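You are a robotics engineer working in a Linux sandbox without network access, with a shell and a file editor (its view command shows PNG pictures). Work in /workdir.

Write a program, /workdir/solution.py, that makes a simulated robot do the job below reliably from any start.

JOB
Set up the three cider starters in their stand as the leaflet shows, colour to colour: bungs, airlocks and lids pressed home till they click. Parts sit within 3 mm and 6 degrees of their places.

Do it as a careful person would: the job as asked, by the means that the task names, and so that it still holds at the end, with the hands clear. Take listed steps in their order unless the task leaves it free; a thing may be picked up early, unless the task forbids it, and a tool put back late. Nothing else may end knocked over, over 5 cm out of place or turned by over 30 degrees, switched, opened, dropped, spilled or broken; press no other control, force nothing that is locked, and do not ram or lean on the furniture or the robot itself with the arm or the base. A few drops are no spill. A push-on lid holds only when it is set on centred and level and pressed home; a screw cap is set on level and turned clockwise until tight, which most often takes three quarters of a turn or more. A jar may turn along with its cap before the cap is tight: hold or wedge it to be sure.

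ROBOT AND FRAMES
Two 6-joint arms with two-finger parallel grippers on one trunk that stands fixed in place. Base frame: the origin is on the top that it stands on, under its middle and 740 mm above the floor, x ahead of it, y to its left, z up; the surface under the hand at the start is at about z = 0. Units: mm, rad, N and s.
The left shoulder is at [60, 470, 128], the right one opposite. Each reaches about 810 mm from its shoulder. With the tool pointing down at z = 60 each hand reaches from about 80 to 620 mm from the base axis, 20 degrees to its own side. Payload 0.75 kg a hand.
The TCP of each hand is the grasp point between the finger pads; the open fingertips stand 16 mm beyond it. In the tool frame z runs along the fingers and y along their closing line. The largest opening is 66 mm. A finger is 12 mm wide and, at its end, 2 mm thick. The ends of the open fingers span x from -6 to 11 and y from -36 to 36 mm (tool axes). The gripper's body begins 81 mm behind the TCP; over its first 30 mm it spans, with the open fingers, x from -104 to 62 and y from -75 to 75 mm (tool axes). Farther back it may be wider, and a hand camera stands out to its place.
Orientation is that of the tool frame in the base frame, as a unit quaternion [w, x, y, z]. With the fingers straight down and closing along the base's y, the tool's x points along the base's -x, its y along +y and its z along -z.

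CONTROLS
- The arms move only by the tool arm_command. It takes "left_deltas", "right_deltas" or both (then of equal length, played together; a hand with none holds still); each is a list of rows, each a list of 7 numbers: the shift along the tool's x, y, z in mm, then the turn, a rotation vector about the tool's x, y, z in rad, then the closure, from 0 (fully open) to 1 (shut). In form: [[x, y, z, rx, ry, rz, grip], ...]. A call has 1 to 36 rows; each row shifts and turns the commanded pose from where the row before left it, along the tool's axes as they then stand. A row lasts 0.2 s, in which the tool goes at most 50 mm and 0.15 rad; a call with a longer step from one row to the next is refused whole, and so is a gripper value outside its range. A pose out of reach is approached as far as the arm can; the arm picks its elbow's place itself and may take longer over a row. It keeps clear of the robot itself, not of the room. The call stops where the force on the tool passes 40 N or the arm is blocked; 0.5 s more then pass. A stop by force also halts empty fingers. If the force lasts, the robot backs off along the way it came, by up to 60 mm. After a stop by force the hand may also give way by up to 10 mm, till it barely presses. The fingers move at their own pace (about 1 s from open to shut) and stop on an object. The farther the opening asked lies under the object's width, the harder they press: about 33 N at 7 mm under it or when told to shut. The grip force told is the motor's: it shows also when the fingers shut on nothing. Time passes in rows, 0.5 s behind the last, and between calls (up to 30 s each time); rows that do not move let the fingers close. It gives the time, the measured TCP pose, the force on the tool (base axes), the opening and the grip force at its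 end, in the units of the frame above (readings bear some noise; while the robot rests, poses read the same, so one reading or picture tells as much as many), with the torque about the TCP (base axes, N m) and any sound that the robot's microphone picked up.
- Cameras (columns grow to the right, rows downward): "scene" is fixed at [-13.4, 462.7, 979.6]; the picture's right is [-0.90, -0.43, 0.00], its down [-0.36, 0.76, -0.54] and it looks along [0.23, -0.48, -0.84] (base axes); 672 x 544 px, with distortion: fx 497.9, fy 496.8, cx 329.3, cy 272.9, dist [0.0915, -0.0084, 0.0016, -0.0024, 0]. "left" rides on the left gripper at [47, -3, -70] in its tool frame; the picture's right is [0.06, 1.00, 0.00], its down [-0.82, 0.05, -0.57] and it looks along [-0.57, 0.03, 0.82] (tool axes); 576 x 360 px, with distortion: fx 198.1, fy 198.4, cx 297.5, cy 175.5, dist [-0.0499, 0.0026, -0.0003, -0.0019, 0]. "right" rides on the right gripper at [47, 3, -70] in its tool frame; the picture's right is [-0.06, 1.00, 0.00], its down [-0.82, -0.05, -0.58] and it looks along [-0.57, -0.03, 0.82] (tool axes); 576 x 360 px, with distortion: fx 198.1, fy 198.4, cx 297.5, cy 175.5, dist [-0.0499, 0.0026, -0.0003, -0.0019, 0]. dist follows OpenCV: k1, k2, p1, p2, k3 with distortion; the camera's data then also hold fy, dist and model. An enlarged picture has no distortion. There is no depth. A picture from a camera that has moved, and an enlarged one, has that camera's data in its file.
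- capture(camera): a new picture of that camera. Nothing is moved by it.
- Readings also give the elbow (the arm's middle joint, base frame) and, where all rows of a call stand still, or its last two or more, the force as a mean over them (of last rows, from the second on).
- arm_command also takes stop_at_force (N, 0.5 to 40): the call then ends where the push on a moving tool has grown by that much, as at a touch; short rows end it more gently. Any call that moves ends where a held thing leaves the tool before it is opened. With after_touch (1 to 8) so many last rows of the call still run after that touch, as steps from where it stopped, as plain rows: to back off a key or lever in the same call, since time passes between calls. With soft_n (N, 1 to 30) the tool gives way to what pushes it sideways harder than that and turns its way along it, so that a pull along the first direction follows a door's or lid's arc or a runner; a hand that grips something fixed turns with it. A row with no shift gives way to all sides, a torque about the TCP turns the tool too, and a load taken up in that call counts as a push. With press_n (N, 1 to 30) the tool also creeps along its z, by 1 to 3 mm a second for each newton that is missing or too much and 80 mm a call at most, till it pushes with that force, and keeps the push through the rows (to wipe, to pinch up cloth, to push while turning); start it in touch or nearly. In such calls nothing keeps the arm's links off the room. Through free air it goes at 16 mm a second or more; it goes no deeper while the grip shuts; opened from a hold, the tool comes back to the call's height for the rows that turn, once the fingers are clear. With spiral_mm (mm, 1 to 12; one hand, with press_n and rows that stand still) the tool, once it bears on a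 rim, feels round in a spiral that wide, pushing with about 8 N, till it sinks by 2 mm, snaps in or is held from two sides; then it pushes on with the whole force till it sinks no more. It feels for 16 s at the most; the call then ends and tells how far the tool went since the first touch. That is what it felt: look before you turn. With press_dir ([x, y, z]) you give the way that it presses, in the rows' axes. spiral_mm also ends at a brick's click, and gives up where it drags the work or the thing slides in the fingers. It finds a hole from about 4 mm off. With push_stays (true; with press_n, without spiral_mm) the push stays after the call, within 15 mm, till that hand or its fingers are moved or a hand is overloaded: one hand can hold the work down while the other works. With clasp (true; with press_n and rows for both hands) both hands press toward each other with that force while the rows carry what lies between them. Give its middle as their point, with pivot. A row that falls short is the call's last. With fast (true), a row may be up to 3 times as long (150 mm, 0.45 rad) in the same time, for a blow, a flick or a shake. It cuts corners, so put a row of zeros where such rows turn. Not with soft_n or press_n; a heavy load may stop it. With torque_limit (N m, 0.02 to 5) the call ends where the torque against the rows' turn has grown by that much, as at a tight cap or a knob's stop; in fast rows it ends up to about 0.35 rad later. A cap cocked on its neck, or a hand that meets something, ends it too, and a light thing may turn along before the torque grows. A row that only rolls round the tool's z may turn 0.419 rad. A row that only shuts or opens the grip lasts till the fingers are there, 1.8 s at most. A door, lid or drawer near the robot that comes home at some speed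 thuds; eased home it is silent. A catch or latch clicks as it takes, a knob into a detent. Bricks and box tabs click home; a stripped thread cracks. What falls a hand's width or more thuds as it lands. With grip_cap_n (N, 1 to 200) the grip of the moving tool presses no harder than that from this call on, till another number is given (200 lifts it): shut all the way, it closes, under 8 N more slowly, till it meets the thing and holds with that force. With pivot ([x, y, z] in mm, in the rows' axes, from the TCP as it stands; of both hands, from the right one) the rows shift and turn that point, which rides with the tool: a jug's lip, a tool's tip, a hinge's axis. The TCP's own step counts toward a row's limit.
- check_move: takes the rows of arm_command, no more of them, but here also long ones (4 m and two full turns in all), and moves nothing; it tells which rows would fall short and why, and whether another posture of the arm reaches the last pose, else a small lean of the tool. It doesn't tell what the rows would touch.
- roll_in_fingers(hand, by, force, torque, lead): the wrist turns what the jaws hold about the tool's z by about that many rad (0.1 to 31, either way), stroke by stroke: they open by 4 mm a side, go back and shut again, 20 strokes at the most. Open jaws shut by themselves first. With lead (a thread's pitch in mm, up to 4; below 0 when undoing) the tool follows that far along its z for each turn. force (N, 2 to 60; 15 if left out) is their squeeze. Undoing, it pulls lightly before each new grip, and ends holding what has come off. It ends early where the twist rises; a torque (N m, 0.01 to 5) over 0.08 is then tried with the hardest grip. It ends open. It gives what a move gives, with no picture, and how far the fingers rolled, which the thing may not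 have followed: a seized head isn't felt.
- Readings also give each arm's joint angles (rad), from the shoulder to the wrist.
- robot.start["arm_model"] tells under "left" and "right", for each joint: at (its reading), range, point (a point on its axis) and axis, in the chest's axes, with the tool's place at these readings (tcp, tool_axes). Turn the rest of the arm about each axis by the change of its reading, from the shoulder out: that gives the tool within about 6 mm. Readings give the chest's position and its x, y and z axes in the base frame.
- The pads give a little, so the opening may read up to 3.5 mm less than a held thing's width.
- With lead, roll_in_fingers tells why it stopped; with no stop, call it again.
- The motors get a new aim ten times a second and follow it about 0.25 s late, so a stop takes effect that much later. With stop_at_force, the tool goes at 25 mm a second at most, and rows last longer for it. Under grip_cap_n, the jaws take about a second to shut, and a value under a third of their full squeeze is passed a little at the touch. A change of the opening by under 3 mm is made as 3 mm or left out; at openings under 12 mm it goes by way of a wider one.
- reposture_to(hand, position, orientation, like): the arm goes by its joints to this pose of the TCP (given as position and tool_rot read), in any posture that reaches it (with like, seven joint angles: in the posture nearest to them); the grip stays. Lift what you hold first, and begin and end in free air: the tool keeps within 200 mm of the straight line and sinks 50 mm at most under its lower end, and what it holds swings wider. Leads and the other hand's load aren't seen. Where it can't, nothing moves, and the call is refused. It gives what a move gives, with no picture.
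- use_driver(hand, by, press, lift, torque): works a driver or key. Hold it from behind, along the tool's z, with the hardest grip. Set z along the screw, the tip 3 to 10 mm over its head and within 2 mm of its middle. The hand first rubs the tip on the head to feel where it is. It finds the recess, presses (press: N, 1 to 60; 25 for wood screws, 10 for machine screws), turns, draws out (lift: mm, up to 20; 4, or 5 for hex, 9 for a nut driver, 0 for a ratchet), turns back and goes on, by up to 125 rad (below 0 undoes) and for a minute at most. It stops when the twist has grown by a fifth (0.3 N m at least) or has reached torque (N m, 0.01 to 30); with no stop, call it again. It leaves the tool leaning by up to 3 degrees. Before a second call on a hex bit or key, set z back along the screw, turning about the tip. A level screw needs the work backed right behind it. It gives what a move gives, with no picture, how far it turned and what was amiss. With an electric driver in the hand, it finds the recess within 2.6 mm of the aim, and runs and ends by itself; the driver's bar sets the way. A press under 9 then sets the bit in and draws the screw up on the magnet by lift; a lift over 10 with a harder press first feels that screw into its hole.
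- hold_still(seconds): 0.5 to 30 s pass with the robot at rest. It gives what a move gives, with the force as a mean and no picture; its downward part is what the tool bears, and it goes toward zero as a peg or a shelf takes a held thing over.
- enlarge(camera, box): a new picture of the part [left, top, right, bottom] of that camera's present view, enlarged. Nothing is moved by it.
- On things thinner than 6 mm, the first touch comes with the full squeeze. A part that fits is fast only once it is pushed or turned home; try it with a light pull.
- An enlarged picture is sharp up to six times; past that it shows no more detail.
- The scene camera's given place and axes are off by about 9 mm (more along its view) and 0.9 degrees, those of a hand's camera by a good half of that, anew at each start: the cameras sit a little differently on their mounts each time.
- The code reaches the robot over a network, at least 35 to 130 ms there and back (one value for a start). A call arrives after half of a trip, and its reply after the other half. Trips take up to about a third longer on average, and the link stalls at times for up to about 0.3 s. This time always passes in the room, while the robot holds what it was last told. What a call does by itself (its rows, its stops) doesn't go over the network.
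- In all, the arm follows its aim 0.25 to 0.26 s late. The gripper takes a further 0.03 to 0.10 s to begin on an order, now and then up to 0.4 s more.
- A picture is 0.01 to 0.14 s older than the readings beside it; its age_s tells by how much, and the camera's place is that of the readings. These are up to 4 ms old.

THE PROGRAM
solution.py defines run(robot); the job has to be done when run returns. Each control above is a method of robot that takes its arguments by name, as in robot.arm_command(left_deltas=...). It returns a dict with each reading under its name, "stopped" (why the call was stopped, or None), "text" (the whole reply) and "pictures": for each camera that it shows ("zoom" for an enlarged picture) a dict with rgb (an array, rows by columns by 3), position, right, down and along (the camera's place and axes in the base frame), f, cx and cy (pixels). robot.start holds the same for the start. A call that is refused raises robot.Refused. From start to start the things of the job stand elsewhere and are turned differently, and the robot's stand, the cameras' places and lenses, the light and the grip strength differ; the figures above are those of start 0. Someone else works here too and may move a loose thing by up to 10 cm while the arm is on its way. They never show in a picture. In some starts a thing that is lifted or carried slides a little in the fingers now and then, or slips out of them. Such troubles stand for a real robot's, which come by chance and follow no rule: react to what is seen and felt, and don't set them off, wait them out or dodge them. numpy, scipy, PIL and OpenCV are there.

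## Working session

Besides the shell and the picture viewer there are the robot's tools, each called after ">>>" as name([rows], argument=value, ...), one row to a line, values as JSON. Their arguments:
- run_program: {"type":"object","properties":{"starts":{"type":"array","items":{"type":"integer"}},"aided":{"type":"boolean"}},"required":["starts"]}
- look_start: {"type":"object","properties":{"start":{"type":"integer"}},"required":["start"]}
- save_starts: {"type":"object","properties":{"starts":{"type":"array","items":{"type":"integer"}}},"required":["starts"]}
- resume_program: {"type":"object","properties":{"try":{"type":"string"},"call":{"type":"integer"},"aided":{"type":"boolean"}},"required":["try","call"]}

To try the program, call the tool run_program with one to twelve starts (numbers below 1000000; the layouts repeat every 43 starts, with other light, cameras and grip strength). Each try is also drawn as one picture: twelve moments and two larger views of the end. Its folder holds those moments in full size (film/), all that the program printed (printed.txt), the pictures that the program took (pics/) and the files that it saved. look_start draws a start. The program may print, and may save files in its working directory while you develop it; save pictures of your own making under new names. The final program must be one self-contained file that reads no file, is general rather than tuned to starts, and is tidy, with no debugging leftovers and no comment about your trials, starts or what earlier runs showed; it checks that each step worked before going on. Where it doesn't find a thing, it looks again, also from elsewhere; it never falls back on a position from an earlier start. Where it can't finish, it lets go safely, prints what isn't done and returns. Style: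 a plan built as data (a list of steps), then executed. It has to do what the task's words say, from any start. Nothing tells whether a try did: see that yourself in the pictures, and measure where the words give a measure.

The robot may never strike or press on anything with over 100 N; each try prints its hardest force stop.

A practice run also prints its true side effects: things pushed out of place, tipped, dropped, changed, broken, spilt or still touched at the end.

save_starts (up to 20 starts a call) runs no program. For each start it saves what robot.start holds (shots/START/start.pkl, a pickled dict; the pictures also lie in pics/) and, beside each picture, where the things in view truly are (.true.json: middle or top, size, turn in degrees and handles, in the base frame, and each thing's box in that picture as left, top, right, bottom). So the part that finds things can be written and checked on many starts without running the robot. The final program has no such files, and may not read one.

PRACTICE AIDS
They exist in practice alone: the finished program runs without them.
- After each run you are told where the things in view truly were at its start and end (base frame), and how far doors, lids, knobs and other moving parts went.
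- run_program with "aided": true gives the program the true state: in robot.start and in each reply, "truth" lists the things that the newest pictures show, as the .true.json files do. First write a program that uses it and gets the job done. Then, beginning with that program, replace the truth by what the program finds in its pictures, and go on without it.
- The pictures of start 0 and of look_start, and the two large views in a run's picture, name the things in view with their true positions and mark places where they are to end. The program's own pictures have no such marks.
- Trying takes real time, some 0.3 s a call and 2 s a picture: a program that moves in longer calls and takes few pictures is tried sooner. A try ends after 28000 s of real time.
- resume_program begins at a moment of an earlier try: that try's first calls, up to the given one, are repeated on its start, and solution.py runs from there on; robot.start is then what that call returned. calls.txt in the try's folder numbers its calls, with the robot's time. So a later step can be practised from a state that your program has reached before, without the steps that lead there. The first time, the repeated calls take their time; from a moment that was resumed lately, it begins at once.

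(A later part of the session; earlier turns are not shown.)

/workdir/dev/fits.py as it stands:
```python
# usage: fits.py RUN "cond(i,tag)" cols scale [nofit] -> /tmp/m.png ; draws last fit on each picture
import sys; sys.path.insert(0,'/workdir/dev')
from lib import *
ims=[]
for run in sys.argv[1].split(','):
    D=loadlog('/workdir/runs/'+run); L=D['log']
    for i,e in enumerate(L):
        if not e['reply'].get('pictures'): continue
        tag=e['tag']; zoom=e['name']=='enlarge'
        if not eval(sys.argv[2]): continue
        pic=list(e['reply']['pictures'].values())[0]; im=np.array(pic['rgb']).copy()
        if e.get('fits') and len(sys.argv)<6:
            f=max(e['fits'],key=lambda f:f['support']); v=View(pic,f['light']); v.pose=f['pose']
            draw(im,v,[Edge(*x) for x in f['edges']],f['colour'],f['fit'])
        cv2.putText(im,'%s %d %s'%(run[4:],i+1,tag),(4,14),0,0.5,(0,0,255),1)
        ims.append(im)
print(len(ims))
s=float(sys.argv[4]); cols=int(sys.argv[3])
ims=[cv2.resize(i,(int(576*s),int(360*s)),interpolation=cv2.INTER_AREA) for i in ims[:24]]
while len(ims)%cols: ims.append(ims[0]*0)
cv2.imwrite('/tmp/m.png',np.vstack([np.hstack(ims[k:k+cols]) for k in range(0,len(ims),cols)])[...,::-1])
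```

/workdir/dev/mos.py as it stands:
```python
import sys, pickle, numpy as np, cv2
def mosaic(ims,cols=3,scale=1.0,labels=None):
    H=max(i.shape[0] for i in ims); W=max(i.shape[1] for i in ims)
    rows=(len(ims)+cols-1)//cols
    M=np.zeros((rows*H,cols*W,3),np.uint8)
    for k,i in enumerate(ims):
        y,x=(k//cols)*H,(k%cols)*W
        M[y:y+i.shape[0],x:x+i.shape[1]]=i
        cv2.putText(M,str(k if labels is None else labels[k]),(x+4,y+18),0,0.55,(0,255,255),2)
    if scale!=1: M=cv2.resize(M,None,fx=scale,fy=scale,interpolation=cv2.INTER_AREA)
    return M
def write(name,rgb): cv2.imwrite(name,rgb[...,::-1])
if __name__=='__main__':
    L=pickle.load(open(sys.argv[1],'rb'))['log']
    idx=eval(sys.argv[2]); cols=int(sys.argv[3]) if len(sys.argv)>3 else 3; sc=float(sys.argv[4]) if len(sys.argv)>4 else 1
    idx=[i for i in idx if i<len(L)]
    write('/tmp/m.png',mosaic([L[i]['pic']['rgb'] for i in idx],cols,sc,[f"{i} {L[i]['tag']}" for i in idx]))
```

View /tmp/m.png

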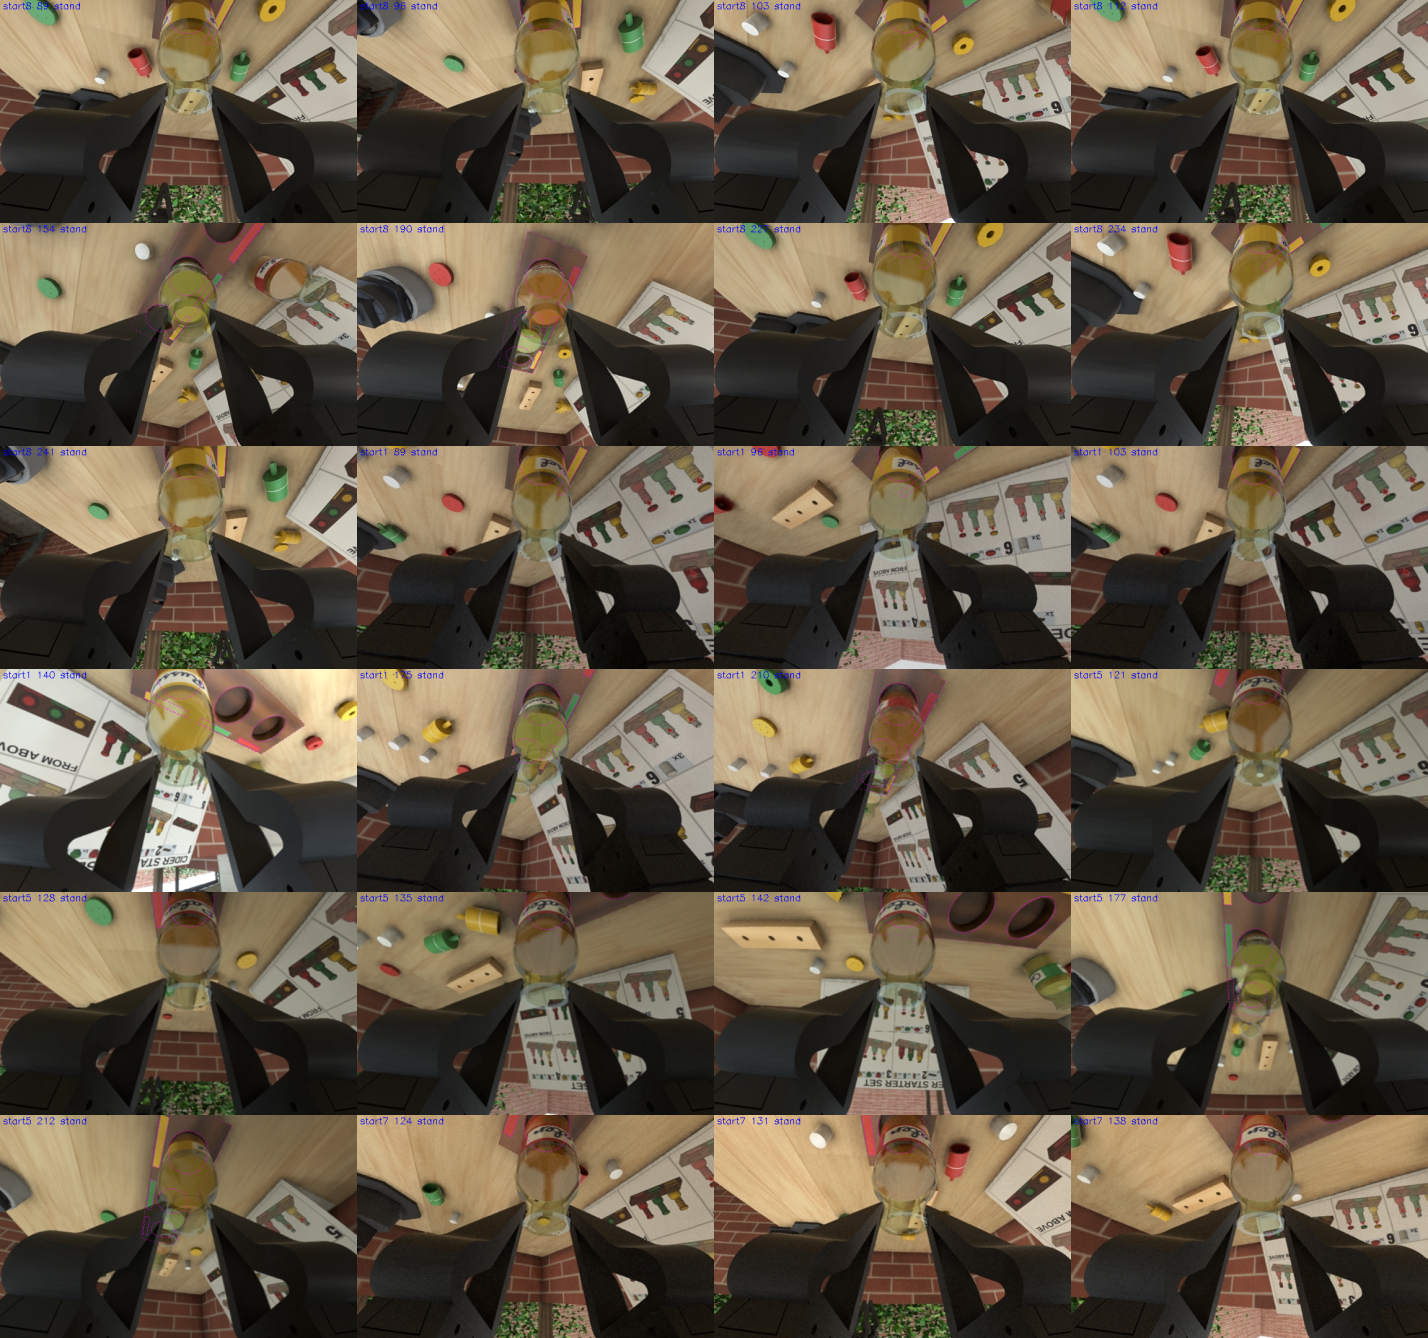

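```bash
cd /workdir && sed -n 200,485p src/20_vision.py
```

```text
        if ink == "any":
            change = self.sample(self.rgb, pixels - normals * width) - self.sample(self.rgb, pixels + normals * width)
            return np.minimum(norm(change) * 1000 / self.light[2], 1)
        return self.sample(self.ink[ink], pixels - normals * width) - self.sample(self.ink[ink], pixels + normals * width)

    def nearest_edges(self, ink, pixels, normals, reach):
        """The offsets along the normals to the edges in the picture, and which of them are clear."""
        offsets = np.arange(-reach, reach + 0.1, 0.5)
        across = normals[:, None]
        line = pixels[:, None] + across * offsets[:, None]
        strength = sum(self.step(ink, line, across, width) for width in (1.0, 2.0)) / 2
        best = np.argmax(strength * (1 - 0.4 * (offsets / reach) ** 2), 1)
        offset = offsets[best]
        for _ in range(2):
            colours = self.sample(self.rgb, pixels[:, None] + across * (offset[:, None] + np.arange(-3, 3.1, 0.5))[..., None])
            outer = colours[:, -3:].mean(1, keepdims=True)
            contrast = colours[:, :3].mean(1, keepdims=True) - outer
            share = np.clip(((colours - outer) * contrast).sum(2) / ((contrast ** 2).sum(2) + 1e-9), 0, 1)
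            offset = offset + np.clip((share.sum(1) - 6.5) / 2, -1, 1)
        return offset, (strength.max(1) > 0.25) & (norm(contrast[:, 0]) * 255 > 0.07 * self.light[2])

    def trace(self, edges, colour, pose, reach):
        """Matches a shape's contour: (points, pixels found, normals, points in sight, points in all)."""
        parts, in_sight, total = [np.zeros((0, 7))], 0, 0
        for ink, points, pixels, normals, keep in self.contour(edges, colour, pose):
            total += (keep | ~self.inside(pixels)).sum()
            if ink != "dark":
                keep = keep & self.sees(pixels)
            if keep.any():
                points, pixels, normals = points[keep], pixels[keep], normals[keep]
                offset, clear = self.nearest_edges(ink, pixels, normals, reach)
                parts.append(np.c_[points, pixels + normals * offset[:, None], normals][clear])
                in_sight += keep.sum()
        return (*np.split(np.vstack(parts), [3, 5], axis=1), in_sight, total)

    def silhouette(self, edges, pose):
        mask = np.zeros(self.rgb.shape[:2], np.uint8)
        for hull in (self.hull(e, pose) for e in edges if e.inner is None):
            if hull is not None:
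                cv2.fillPoly(mask, [np.round(self.project(place(pose, hull)) * 8).astype(np.int32)], 1, shift=3)
        return mask > 0

    def block(self, edges, pose):
        """Marks what a shape hides as out of sight."""
        self.ink["blocked"] |= 255 * cv2.dilate(np.uint8(self.silhouette(edges, pose)), np.ones((9, 9)))


@dataclass
class Fit:
    """A fitted pose; `support` is the share of the contour in sight that lies on edges in the picture."""
    pose: np.ndarray
    support: float = 0.0
    in_sight: float = 0.0
    merit: float = 0.0         # contour points on edges, less those that are not
    information: np.ndarray = None
    pull: np.ndarray = None


def fit_shape(views, edges, colour, guess, spread, reaches=(5, 3, 2), start=None):
    """Moves a shape from `guess`, which is good to `spread` (shift, turn), onto its edges in the views.

    In pictures that are not enlarged, blur may swell the shape by a fraction of a pixel."""
    prior = np.diag(1 / np.r_[spread, 0.3 if any(views[0].distortion) else 1e-3] ** 2)
    pose, swell = guess if start is None else start, 0.0
    for reach in reaches:
        traces = [view.trace(edges, colour, pose, reach) for view in views]
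        if sum(len(t[0]) for t in traces) < 8:
            return Fit(guess, in_sight=sum(t[3] for t in traces) / max(sum(t[4] for t in traces), 1))
        for _ in range(2):
            steps = np.r_[np.zeros((1, 6)), np.diag([0.01] * 3 + [1e-4] * 3)]
            poses = nudge(pose, steps[:, :3], steps[:, 3:])
            misses = np.hstack([((view.project(place(poses, points)) - pixels) * normals).sum(-1)
                                for view, (points, pixels, normals, _, _) in zip(views, traces)])
            slope = np.c_[(misses[1:] - misses[0]).T / steps[1:].sum(1), np.ones(misses.shape[1])]
            miss = misses[0] + swell
            weight = 1 / (1 + (miss / (0.3 * reach)) ** 2) / 0.5 ** 2
            information, pull = slope.T @ (slope * weight[:, None]), slope.T @ (weight * miss)
            change = -np.linalg.solve(information + prior, pull + prior @ np.r_[gap(guess, pose), swell])
            pose, swell = nudge(pose, change[:3], change[3:6]), swell + change[6]
    pull = pull + information @ change
    pull[6] += prior[6, 6] * swell
    coupling = information[:6, 6] / (information[6, 6] + prior[6, 6])
    in_sight, matched = sum(t[3] for t in traces), (abs(miss + slope @ change) < 1.2).sum()
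    return Fit(pose, matched / in_sight, in_sight / sum(t[4] for t in traces), 2 * matched - in_sight,
               information[:6, :6] - np.outer(coupling, information[6, :6]), pull[:6] - coupling * pull[6])


def best_shift(views, edges, colour, pose, shifts, width=2.0):
    """The pose, moved by that one of the shifts which puts most of the contour on edges."""
    score = np.zeros(len(shifts))
    for view in views:
        for ink, points, _, normals, keep in view.contour(edges, colour, pose):
            keep[1::2] = False
            if keep.any():
                pixels = view.project(place(pose, points[keep]) + shifts[:, None])
                score += (view.step(ink, pixels, normals[keep], width) * view.inside(pixels)).sum(1)
    return nudge(pose, shifts[np.argmax(score)])


def shifts_within(reach, step):
    return grid(span(-reach, reach, step), span(-reach, reach, step), [0])


def rest_poses(rests, yaws=12):
    """The poses over the origin in which a part rests in these ways."""
    return [frame(z * Z, rot(yaw * Z) @ rot(np.radians(degrees) * Y)) for degrees, z in rests
            for yaw in np.arange(yaws if 0 < degrees < 180 else 1) * 2 * np.pi / yaws]


def patches(view, ink):
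    """The patches of an ink that could lie on the table nearby, as (mask, middle, place, area in mm2)."""
    mask = cv2.morphologyEx(np.uint8(ink > 110), cv2.MORPH_CLOSE, np.ones((3, 3)))
    count, labels, stats, middles = cv2.connectedComponentsWithStats(mask)
    for k in range(1, count):
        spot = view.ground(middles[k], 15)
        if spot is not None and stats[k, 4] >= 50 and norm(local := view.local(spot)) < 620:
            yield np.uint8(labels == k), middles[k], spot, stats[k, 4] * local[2] ** 3 / norm(local) / view.focal.prod()


def blobs(view, colour):
    """The patches of one colour that could be a small part that lies free: (mask, middle)."""
    for mask, middle, _, area in patches(view, view.ink[colour]):
        if 220 < area < 2900:
            outline = cv2.findContours(mask, cv2.RETR_EXTERNAL, cv2.CHAIN_APPROX_SIMPLE)[0]
            blob = cv2.drawContours(np.zeros_like(mask), outline, -1, 1, -1)
            around = cv2.dilate(blob, np.ones((13, 13))) > cv2.dilate(blob, np.ones((7, 7)))
            if np.mean(np.maximum(view.ink["table"], view.ink["wood"])[around]) > 130:
                yield blob > 0, middle


def overlap(view, blob, kind, pose):
    shape = view.silhouette(OUTLINES[kind], pose)
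    return (shape & blob).sum() / max((shape | blob).sum(), 1)


def recognise(view, colour, blob, middle, doubt):
    """The kind of part that matches a blob best, as (overlap, kind, fit); the camera's pose is good to `doubt`."""
    best = (0, None, None)
    for kind in ("bell",) if colour == "white" else ("bung", "airlock", "lid"):
        guesses = [nudge(pose, view.ground(middle, pose[2, 3]) * [1, 1, 0]) for pose in rest_poses(RESTS[kind][:1])]
        scores = [overlap(view, blob, kind, pose) for pose in guesses]
        for k in np.argsort(scores)[::-1][:3]:
            if scores[k] > max(0.5, max(scores) - 0.1):
                spread = [10, 10, doubt[0], doubt[1], doubt[1], 0.3]
                fit = fit_shape([view], OUTLINES[kind], colour, guesses[k], spread, (4, 3, 2))
                score = overlap(view, blob, kind, fit.pose) * fit.support
                if score > best[0]:
                    best = (score, kind, fit)
    return best


def small_parts(view, doubt=(1.5, 0.01)):
    """The small parts that lie free in a view, as (score, kind, colour, fit)."""
    for colour in COLOURS + ("white",):
        for blob, middle in blobs(view, colour):
            score, kind, fit = recognise(view, colour, blob, middle, doubt)
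            if kind and fit.in_sight > 0.6:
                yield score, kind, colour, fit


def likely_rests(view, kind, colour, pixel):
    """The likeliest poses of a part that rests in any way near a pixel."""
    fits, large = [], kind == "bottle"
    for pose in rest_poses(RESTS[kind], 24 if large else 12):
        edges, guess = close_up(kind, pose), nudge(pose, view.ground(pixel, pose[2, 3]) * [1, 1, 0])
        guess = best_shift([view], edges, colour, guess, shifts_within(32 if large else 8, 2))
        fits.append(fit_shape([view], edges, colour, guess, [5, 5, 0.5, 0.01, 0.01, 0.2], (4, 3, 2)))
    return [fit.pose for fit in sorted(fits, key=lambda fit: -fit.merit)[:5]]


def banded(view, pose, colour):
    """Whether a bottle at this pose shows a band of this colour."""
    band = place(pose, rings((28, -19), (28, -10), (28, -1)))
    middles = place(pose, rings((0, -19), (0, -10), (0, -1)))
    pixels = view.project(band[(unit(band - middles) * unit(origin(view.pose) - band)).sum(1) > 0.2])
    own, white = (view.sample(view.ink[ink], pixels).sum() / max(len(pixels), 1) for ink in (colour, "white"))
    return own > 0.15 and own + white > 0.5


def bell_showing(view, foot):
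    """How white the place of a starter's bell looks; None if the view does not reach down there."""
    points = place(foot, rings((2, 182), (5, 182)))
    pixels = view.project(points)
    seen = view.sees(pixels) & (unit(origin(view.pose) - points)[:, 2] > 0.7)
    return view.sample(view.ink["white"], pixels)[seen].mean() if seen.mean() > 0.3 else None


def facing(views, pose):
    """The views that have a place in sight."""
    return [v for v in views if v.local(origin(pose))[2] > 0 and norm(v.local(origin(pose))) < 620 and v.sees(v.project(origin(pose)[None]))[0]]


def top_view(views, inks, z):
    """The inks at height z over the cells of TABLE, as the views that see a cell best show them."""
    points = grid(*TABLE, [z])
    total, weights = np.zeros((len(points), len(inks))), np.full(len(points), 1e-3)
    for view in views:
        local = view.local(points)
        near = np.flatnonzero((local[:, 2] > 0.45 * norm(local)) & (norm(local) < 750))
        pixels = view.project(points[near])
        weight = view.sees(pixels) * (300 / norm(local[near])) ** 4
        total[near] += view.sample(np.dstack([view.ink[name] for name in inks] * 2)[..., :max(len(inks), 2)], pixels)[:, :len(inks)] * weight[:, None]
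        weights[near] += weight
    return dict(zip(inks, np.float32(total / weights[:, None]).T.reshape(-1, len(TABLE[0]), len(TABLE[1]))))


def match(views, z, probes, yaws):
    """The score and pose of the best place for a flat pattern of probes (ink, weight, points) at height z."""
    maps = top_view(views, list(dict.fromkeys(ink for ink, _, _ in probes)), z)
    cell, best = TABLE[0][1] - TABLE[0][0], (-np.inf, None)
    for yaw in yaws:
        score = 0
        for ink, weight, points in probes:
            cells = np.round(points @ rot(yaw * Z)[:2, :2].T / cell).astype(int)
            half = abs(cells).max()
            kernel = np.zeros((2 * half + 1,) * 2, np.float32)
            np.add.at(kernel, tuple((cells + half).T), weight / len(points))
            score = score + cv2.filter2D(maps[ink], -1, kernel, borderType=cv2.BORDER_CONSTANT)
        i, j = np.unravel_index(np.argmax(score), score.shape)
        if score[i, j] > best[0]:
            best = (score[i, j], frame([TABLE[0][i], TABLE[1][j], 0], rot(yaw * Z)))
    return best


def span(low, high, step=4):
    return np.arange(low, high + 0.1, step)


TABLE = (span(-160, 840), span(-900, 900))
PATTERNS = {
    "stand": (32, [(colour, 0.25, grid(span(x - 30, x + 30), [-42, -39])) for colour, x in SOCKETS.items()]
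              + [("wood", 0.25, grid(span(-140, 140, 8), [-28, 40])), ("wood", -0.25, grid(span(-140, 140, 8), [-66, 66]))],
              np.radians(span(0, 357, 3))),
    "holder": (26, [("level", 1, grid(span(-80, 80), [-17, -13, 13, 17])), ("level", -0.8, grid(span(-80, 80), [-27, 27])),
                    ("level", 0.6, grid([-80, -72, -28, 28, 72, 80], span(-12, 12))), ("level", -0.2, grid([-90, 90], span(-16, 16))),
                    ("level", -0.6, grid([-55, 0, 55], [0]))], np.radians(span(0, 175, 5))),
    "leaflet": (0, [("white", 1, grid([6, 14], span(-200, 200, 8))), ("white", -1, grid([-6, -14], span(-200, 200, 8))),
                    ("table", 0.5, grid([-14, 14], [-230, -220, 220, 230])), ("table", 0.5, grid([-14], span(-200, 200, 8)))], np.radians(span(-40, 40, 2))),
}


PATTERN_SCORES = {"stand": 0.55, "holder": 0.5, "leaflet": 0.9}
LEAFLET_LEAN = 0.33


def bottle_votes(views, cells):
    """For upright bottles standing on the cells: how well the views agree, and the band's red and green."""
    votes, weights = np.zeros((len(cells), 3)), np.full(len(cells), 0.7)
    for view in views:
        towards = origin(view.pose) - cells - 40 * Z
        local = -towards @ view.pose[:3, :3]
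        near = np.flatnonzero((local[:, 2] > 0.45 * norm(local)) & (norm(local) < 650) & (unit(towards)[:, 2] < 0.92))
        facing = np.arctan2(towards[near, 1], towards[near, 0])[:, None]

        def probe(ink, radius, angles, heights):
            a, z = grid(angles, heights).T
            ring = np.stack([radius * np.cos(facing + a), radius * np.sin(facing + a), z + 0 * facing], -1)
            return view.sample(view.ink[ink], view.project(cells[near, None] + ring))

        seen = view.sees(view.project(cells[near] + 30 * Z)) & view.sees(view.project(cells[near] + 5 * Z))
        weights[near] += seen
        juicy = seen & (probe("juice", 25, [0], [20])[:, 0] > 0.2)
        near, facing = near[juicy], facing[juicy]
        if len(near):
            red, green, yellow, white = (probe(ink, 28, span(-1.2, 1.2, 0.3), [40, 51, 62]) for ink in ("red", "green", "yellow", "white"))
            band = np.minimum(red + green + yellow + white, 1).mean(1) * (0.3 + 0.7 * ramp((red + green + white).mean(1), 0.02, 0.15))
            juice = probe("yellow", 25, [-0.9, 0, 0.9], [12, 26]).mean(1) - probe("juice", 36, [-1.5, 0, 1.5], [-2]).mean(1) / 2
            score = band * np.maximum(juice, 0) * (1 - probe("juice", 35, [-1.5, 1.5], [25, 50]).mean(1))
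            votes[near] += score[:, None] * np.c_[np.ones(len(near)), red.mean(1), green.mean(1)]
    return votes[:, 0] / weights, votes[:, 1:] / (votes[:, :1] + 1e-6)


def bottles(views):
    """The bottles that stand in the views, as (score, colour, pose), the surest first."""
    cells = grid(*TABLE, [0])
    votes, bands = bottle_votes(views, cells)
    found = []
    while votes.max() > 0.04 and len(found) < 10:
        k = np.argmax(votes)
        pose = frame(cells[k] + 61 * Z)
        seen = facing(views, pose)
        pose = best_shift(seen, OUTLINES["bottle"], None, pose, shifts_within(12, 2), 1.5)
        fit = fit_shape(seen, OUTLINES["bottle"], None, pose, [5, 5, 0.1, 1e-3, 1e-3, 1e-3], (3, 2, 2))
        found.append((min(votes[k], 0.2) + fit.support, COLOURS[np.argmax([0.07, bands[k, 1], bands[k, 0]])], fit.pose))
        votes[norm(cells - cells[k]) < 45] = 0
    return sorted((f for f in found if f[0] > 0.58), key=lambda f: -f[0])
```

```bash
cd /workdir && export OMP_NUM_THREADS=1 OPENBLAS_NUM_THREADS=1; cat dev/simplan.py; cat dev/lib.py; grep -n "moved\b.*\|RECOVER" runs/020_start11/trace.txt | grep -v see_ | head; python3 dev/fits.py 020_start11 "i<70 and not zoom" 4 0.62 nofit
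```

```text
exec(open('/workdir/dev/lib.py').read())
import json,os
def layout(st):
    s=pickle.load(open(f'/workdir/shots/{st}/start.pkl','rb')); T={}
    def add(things):
        for k,c,t in truth_list(dict(truth=things)): T.setdefault((k,c,tuple(t['centre'][:2]) if k=='bell' else 0),t)
    for f in glob.glob(f'/workdir/shots/{st}/pics/*.true.json'): add(json.load(open(f))['things'])
    return s,T
def world_of(st):
    s,T=layout(st); job=Job(FakeRobot(s)); w=job.world; w.walls=np.array([690,620,-570.])
    for (k,c,_),t in T.items():
        pose=frame(t['centre'],rot(np.radians(t['yaw'])*Z)@rot(np.radians(t['tilt'])*Y))
        if k=='stand': w.move_stand(pose)
        elif k=='holder': w.holder.found(pose)
        elif k=='leaflet':
            yaw=wrap(np.radians(t['yaw'])*2)/2; yaw=yaw if abs(yaw)<.8 else wrap(2*(yaw+np.pi/2))/2
            w.leaflet.found(frame(np.array(t['centre'])*[1,1,0]-46*heading(yaw),rot(yaw*Z)))
        else: w.missing(k,c).found(pose)
    for a in w.arms: a.q=w.station(a,*w.PARK)
    return job,w
def sim(st,fall=False):
    job,w=world_of(st); out=[]; t0=time.time(); miss=[str(t) for t in w.parts if t.pose is None]; wp=[]; rng=np.random.default_rng(st)
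    def go(a,q):
        o=w.other(a); pk=w.station(o,*w.PARK)
        if abs(o.q-pk).max()>.1: wp.append(len(route(w,o,pk))); o.q=pk
        wp.append(len(route(w,a,q))); a.q=q
    def move(t,c,direct):
        txt=''; goal=w.goal(t.kind,c)
        for leg in range(5):
            way=plan_pick(w,t,goal,direct); a=way.arm; a.grip=way.grip; a.opening=way.grip.opening; go(a,way.above); a.hold(t,inverse(way.hand)); a.opening=way.grip.width
            put=plan_put(w,a,goal,direct); txt+='%s%d(%.0f,%.0f)'%(a.name[0].upper(),way.grip.lean,way.cost,put.cost); go(a,put.above); a.held=None; a.opening=way.grip.opening
            t.pose=put.pose
            if put.pose is goal or not direct and not hemmed_in(w,t): return txt
            txt+='>'
        return txt+'LOOP'
    for t,c in zip(w.parts,COLOURS*5):
        if not fall and t.kind!='bottle' and t.pose is not None and hemmed_in(w,t): out.append('  ASIDE %s %s %s %s'%(t,origin(t.pose),move(t,c,False),origin(t.pose)))
    for kind in KINDS:
        line=[]
        for n,c in enumerate(plan_order(w,kind)):
            t=job.part_for(kind,c); txt=c[0]+':'
            try:
              if fall and n==0 and t.pose is not None:
                for _ in range(50):
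                    P=rest_poses(RESTS[kind][1:][rng.integers(len(RESTS[kind])-1):][:1],36); p=nudge(P[rng.integers(len(P))],origin(t.pose)*[1,1,0]+np.r_[rng.uniform(-60,60,2),0])
                    if w.room_for(place(p,surface(kind))[None],0,[t])[0]>2: break
                t.pose=p; txt+='[%.0f]'%np.degrees(tilt(p))
              txt+='?' if t.pose is None else '' if fall and n else move(t,c,True)
              t.starter=c; t.pose=w.seat(kind,c); t.lost=False
              if kind in PRESSES and not fall:
                way=plan_press(w,t); txt+='p%s%d(%.0f)'%(way.arm.name[0],way.grip.lean,way.cost); way.arm.opening=way.grip.opening; go(way.arm,way.above)
            except Trouble as e:
                txt+=' FAIL %s %s'%(e,None if t.pose is None else origin(t.pose)); t.starter=c; t.pose=w.seat(kind,c)
                for a in w.arms: a.held=None; a.q=w.station(a,*w.PARK)
            if not (fall and n): line.append(txt)
        out.append(('%s '%kind if fall else '  %-8s'%kind)+'  '.join(line))
    return 'start %d stand %s %.0fs waypoints max %d %s\n'%(st,origin(w.stand.pose)[:2],time.time()-t0,max(wp),miss)+(' | ' if fall else '\n').join(out)
def one(st): return sim(st,'FALL' in os.environ)
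if __name__=='__main__':
    from multiprocessing import Pool
    with Pool(2) as p:
        for r in p.imap(one,[int(a) for a in sys.argv[1:]]): print(r,flush=True)
import sys, pickle, glob, time, numpy as np, cv2
sys.path.insert(0,'/workdir/dev')
from mos import mosaic, write
for _f in sorted(glob.glob('/workdir/src/*.py')):
    exec(compile(open(_f).read(),_f,'exec'))
class FakeRobot:
    def __init__(s,start): s.start=start
def load(path):
    D=pickle.load(open(path,'rb')); robot=FakeRobot(D['start'])
    arms={h:Arm(robot,h) for h in HANDS}; views=[]
    for e in D['log']:
        v=View(e['pic']); a=arms[e['cam']]
        v.arm,v.q,v.tag,v.opening=a,e['q'],e['tag'],e['w']; v.pose=a.camera_pose(v.q); views.append(v)
    return robot,arms,views
def inkpic(v):
    im=np.zeros(v.rgb.shape,np.float32)
    for n,c in dict(table=(70,60,40),wood=(120,60,0),dark=(0,0,90),white=(255,255,255),red=(255,0,0),green=(0,255,0),yellow=(255,255,0)).items():
        w=v.ink[n][...,None]/255.; im=im*(1-w)+w*np.array(c)
    return im.astype(np.uint8)
def truth_list(start):
    out=[]
    for t in start['truth']:
        n=t['name']; w=n.split()
        kind={'bottle stand':'stand','float bell':'bell','airlock holder':'holder','leaflet':'leaflet'}.get(n) or {'bottle':'bottle','bung':'bung','airlock':'airlock','lid':'lid'}[w[-1]]
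        out.append((kind,w[0] if w[0] in COLOURS else ('white' if kind=='bell' else None),t))
    return out
def draw(im,v,edges,colour,pose,c=(255,0,255),S=1):
    for ink,pts,px,nr,keep in v.contour(edges,colour,pose):
        for p in px[keep]: cv2.circle(im,tuple(np.round((p+.5)*S-.5).astype(int)),0 if S==1 else 1,c,-1)
def load_cal(path):
    r,arms,V=load(path+'/log.pkl'); C=pickle.load(open(path+'/cal.pkl','rb'))
    for h,a in arms.items(): a.errors=C['errors'][h]
    for v in V: v.pose=v.arm.camera_pose(v.q)
    return r,arms,V,C['G']
exec(open('/workdir/dev/rec.py').read())
class Replay:
    """plays back a recorded log"""
    class Refused(Exception): pass
        D=loadlog(path); s.start=D['start']; s.log=D['log']; s.i=0; s.D=D
    def __getattr__(s,name):
        def f(**k):
            if name=='arm_command':
                j=s.i
                while s.log[j]['name']==name: j+=1
                while s.log[j]['name']!=name: j-=1
                return s.log[j]['reply']
            while s.log[s.i]['name']!=name: s.i+=1
            s.i+=1; return s.log[s.i-1]['reply']
        return f
def logview(L,i,light=None):
    e=L[i]
    if e['name']=='enlarge' and light is None:
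        k=max(k for k in range(i) if L[k]['name']=='capture'); light=View(list(L[k]['reply']['pictures'].values())[0]).light
    v=View(list(e['reply']['pictures'].values())[0],light); v.pose=e['pose']; return v
def loadlog(path):
    D=pickle.load(open(path+'/log.pkl','rb'))
    for e in D['log']:
        for p in e['reply'].get('pictures',{}).values():
            if 'jpg' in p: p['rgb']=cv2.imdecode(p.pop('jpg'),cv2.IMREAD_COLOR)
    return D
81: 224 t 257 RECOVER the green bung has been moved
139: 328 t 363 RECOVER no way to move the yellow airlock
141: 330 t 369 RECOVER no way to move the yellow airlock
143: 332 t 371 RECOVER no way to move the yellow airlock
145: 334 t 373 RECOVER no way to move the yellow airlock
147: 336 t 375 RECOVER no way to move the yellow airlock
149: 338 t 376 RECOVER no way to move the yellow airlock
211: 461 t 529 RECOVER no way to move the yellow airlock
213: 463 t 531 RECOVER no way to move the yellow airlock
215: 465 t 532 RECOVER no way to move the yellow airlock
18
```

View /tmp/m.png

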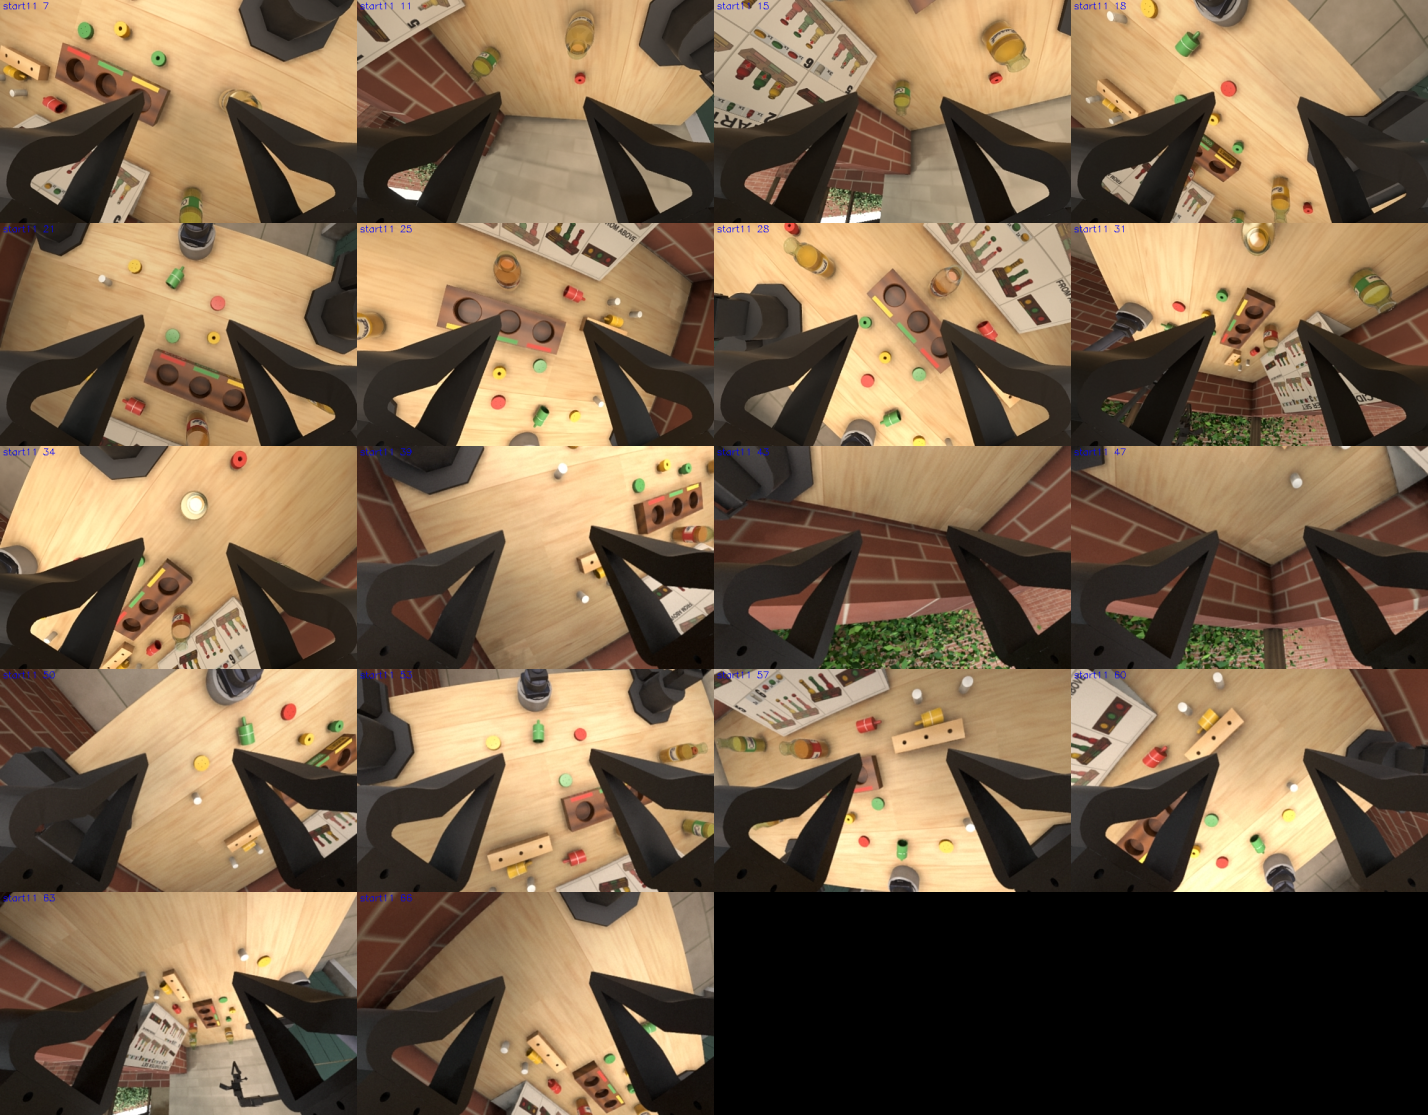

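```bash
cd /workdir && for s in 0 1 4 5 10 11; do echo "== $s"; grep -B4 -A4 "RECOVER" runs/020_start$s/trace.txt | grep -v "see_stand\|stand is out" | grep -B4 -A4 "cannot get\|not where\|been moved\|in the way" | cut -c1-150; done
```

```text
== 0
 719 t 771   see_starter yellow lid sup 0.80/0.80 moved [ 0.1  0.1 -1.3] est-true [-0.1  1.1 -0.1] tilt 0/0 true [ 307. -125.  189.]
 719 t 771 PICK red lid red True
 722 t 778   at right [ 146. -334.   75.] q [ 0.9  -0.41  2.54  0.02  1.2  -2.53] miss [2.1 0.9 0.6]
 724 t 778   see_part red lid sup 0.84/0.84 moved [ 0.3 -0.4  1.4] est-true [ 0.2 -0.2  0.9] tilt 0/0 true [ 137. -338.    6.]
 725 t 780 RECOVER the right arm cannot get there
 727 t 781 PICK red lid red True
 730 t 789   at right [ 143. -335.   72.] q [ 1.06 -0.53  2.62 -0.11  1.09  0.03] miss [-1.9 -1.7 -2.4]
 732 t 789   see_part red lid sup 0.76/0.76 moved [0.4 1.3 0.3] est-true [0.6 1.  1.2] tilt 0/0 true [ 137. -338.    6.]
 734 t 791     descend 28 miss [ 0.7  0.  -0.6] [-0.  -0.1 -0.1]
== 1
 535 t 596   see_starter red airlock sup 0.51/0.51 moved [ 0.5 -1.1 -0.3] est-true [ 0.1  0.2 -0.4] tilt 0/0 true [398. 175. 157.]
 535 t 596 PICK green airlock green True
 539 t 605   at right [ 199. -386.   73.] q [-0.04 -0.28  2.56  0.5   1.3   0.68] miss [ 2.9  0.2 -1.4]
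 541 t 605   see_part green airlock sup 0.98/0.98 moved [ 1.2 -0.4  0.3] est-true [ 1.  -0.7  0.3] tilt 90/90 true [ 189. -378.   17.]
 542 t 606 RECOVER the right arm cannot get there
 546 t 610 PICK green airlock green True
 550 t 627   at right [ 198. -386.   74.] q [-0.04 -0.28  2.56 -2.64 -1.29 -2.45] miss [ 1.4  1.  -1. ]
 552 t 627   see_part green airlock sup 0.98/0.98 moved [ 0.3 -0.2  0.1] est-true [ 1.3 -0.9  0.5] tilt 90/90 true [ 189. -378.   17.]
 553 t 628 RECOVER the right arm cannot get there
 557 t 632 PICK green airlock green True
 561 t 649   at right [ 199. -388.   75.] q [-0.05 -0.28  2.56  0.5   1.31  0.68] miss [ 2.1 -1.1  0. ]
 563 t 649   see_part green airlock sup 0.98/0.98 moved [-0.5  0.2 -0. ] est-true [ 0.8 -0.7  0.4] tilt 90/90 true [ 189. -378.   17.]
 564 t 650 RECOVER the right arm cannot get there
 568 t 654 PICK green airlock green True
 571 t 660   at right [ 198. -383.   79.] q [ 0.38 -0.3   2.46  0.16  1.3   1.32] miss [ 0.6  1.9 -0.5]
 573 t 660   see_part green airlock sup 0.86/0.86 moved [-0.1  0.2 -0.2] est-true [ 0.8 -0.5  0.2] tilt 90/90 true [ 189. -378.   17.]
 575 t 663     descend 28 miss [-0.4 -0.5  0. ] [-0.1  0.1  0. ]
== 4
 761 t 854   at left [123.  76.  75.] q [-1.41  0.25  1.77  0.01  1.15 -0.12] miss [ 2.2 -3.1  2.5]
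 763 t 854   see_part red lid sup 0.55/0.55 moved [ 2.  -1.7 -0.7] est-true [ 1.8 -0.7 -1.2] tilt 0/0 true [121.  80.   6.]
 766 t 858     descend 28 miss [ 0.9 -0.3  0.4] [-0.3 -0.1 -0.1]
 768 t 858   see_part red lid sup 0.38/0.38 moved [0. 0. 0.] est-true [ 1.8 -0.7 -1.2] tilt 0/0 true [121.  80.   6.]
 768 t 858 RECOVER the red lid is not where it was
 770 t 860 SEARCH red lid
 772 t 866   at left [ 93. 169. 247.] q [-1.54 -0.37  1.91  0.15  1.32 -2.17] miss [-1.3  0.9  0. ]
 774 t 866   spot red lid sup 0.84/0.84 est-true [ 0.6  1.3 -0.5] tilt 0/0 true [121.  80.   6.]
 774 t 866 PICK red lid red True
== 5
 457 t 529     sink 1.0 push 10 off [-1.8 -3.4 -0.2] [ 1.2  3.6 -1.1] Fz 19.6 snap
 462 t 534   see_starter green airlock sup 0.78/0.78 moved [-0.2  1.  -0.1] est-true [-0.2  0.5  0.5] tilt 0/0 true [377.  86. 157.]
 462 t 534 PICK red airlock red True
 466 t 546   at left [366. 605.  68.] q [ 0.55  0.4   1.69 -0.21  1.62 -0.4 ] miss [ 1.  -2.6 -6.8]
 467 t 546 RECOVER the red airlock has been moved
 469 t 547 PICK red airlock red True
 472 t 551   at left [328. 558.  80.] q [ 0.3  -0.12  2.23  0.05  1.04 -0.61] miss [ 1.7 -0.3  2.4]
 474 t 551   see_part red airlock sup 0.94/0.94 moved [0.9 1.4 0.4] est-true [-0.5  1.9  0.4] tilt 90/90 true [323. 555.  17.]
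 478 t 555     descend 28 miss [-0.1  0.3  0. ] [0.4 0.  0.1]
== 10
 546 t 638   see_starter bell sup 0.60/0.60 moved [ 0.3 -0.8 -0.3] est-true [ 0.2 -1.9 -0.1] tilt 0/0 true [308.  66. 165.]
 546 t 638 PICK bell red True
 549 t 648   at right [ 369. -275.   93.] q [ 0.66  0.36  1.6  -0.18  1.62  2.69] miss [-0.7 -3.  -3.1]
 551 t 648   see_part bell sup 0.96/0.96 moved [-0.2 -0.4 -0.7] est-true [-0.4 -0.8 -0.7] tilt 0/0 true [ 363. -274.   17.]
 552 t 650 RECOVER something is in the way of the right hand
 554 t 651 PICK bell red True
 558 t 665   at right [ 374. -276.   93.] q [ 0.43  0.36  1.59  0.23  1.61 -2.65] miss [ 2.7 -0.7 -2.5]
 560 t 665   see_part bell sup 0.84/0.84 moved [-0.6  0.8 -0.1] est-true [-1.   0.  -0.8] tilt 0/0 true [ 363. -274.   17.]
 562 t 667     descend 28 miss [ 0.3 -0.4  0.8] [-0.  -0.3  0. ]
== 11
 215 t 249     sink 1.0 push 10 off [-0.5  0.7 -2.1] [-0.   0.3 -0.1] Fz 19.5 snap
 220 t 253   see_starter yellow bung sup 0.80/0.80 moved [-0.1 -0.4 -1.1] est-true [0.9 0.1 0.4] tilt 0/0 true [384. 246. 131.]
 220 t 253 PICK green bung green True
 223 t 257   at left [276. 248.  85.] q [-0.8  -0.03  2.11  0.    1.07  0.03] miss [ 0.8 -0.7  0.4]
 224 t 257 RECOVER the green bung has been moved
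 226 t 259 PICK green bung green True
 229 t 264   at left [304. 338.  86.] q [-0.51 -0.15  2.23  0.    1.04 -0.82] miss [1.3 0.5 0.8]
 231 t 264   see_part green bung sup 1.00/1.00 moved [ 0.5  1.5 -0.1] est-true [ 0.3  0.2 -0.1] tilt 0/0 true [302. 335.  13.]
 232 t 266     descend 28 miss [-0.7 -0.2  0.4] [-0.  -0.1 -0. ]
```

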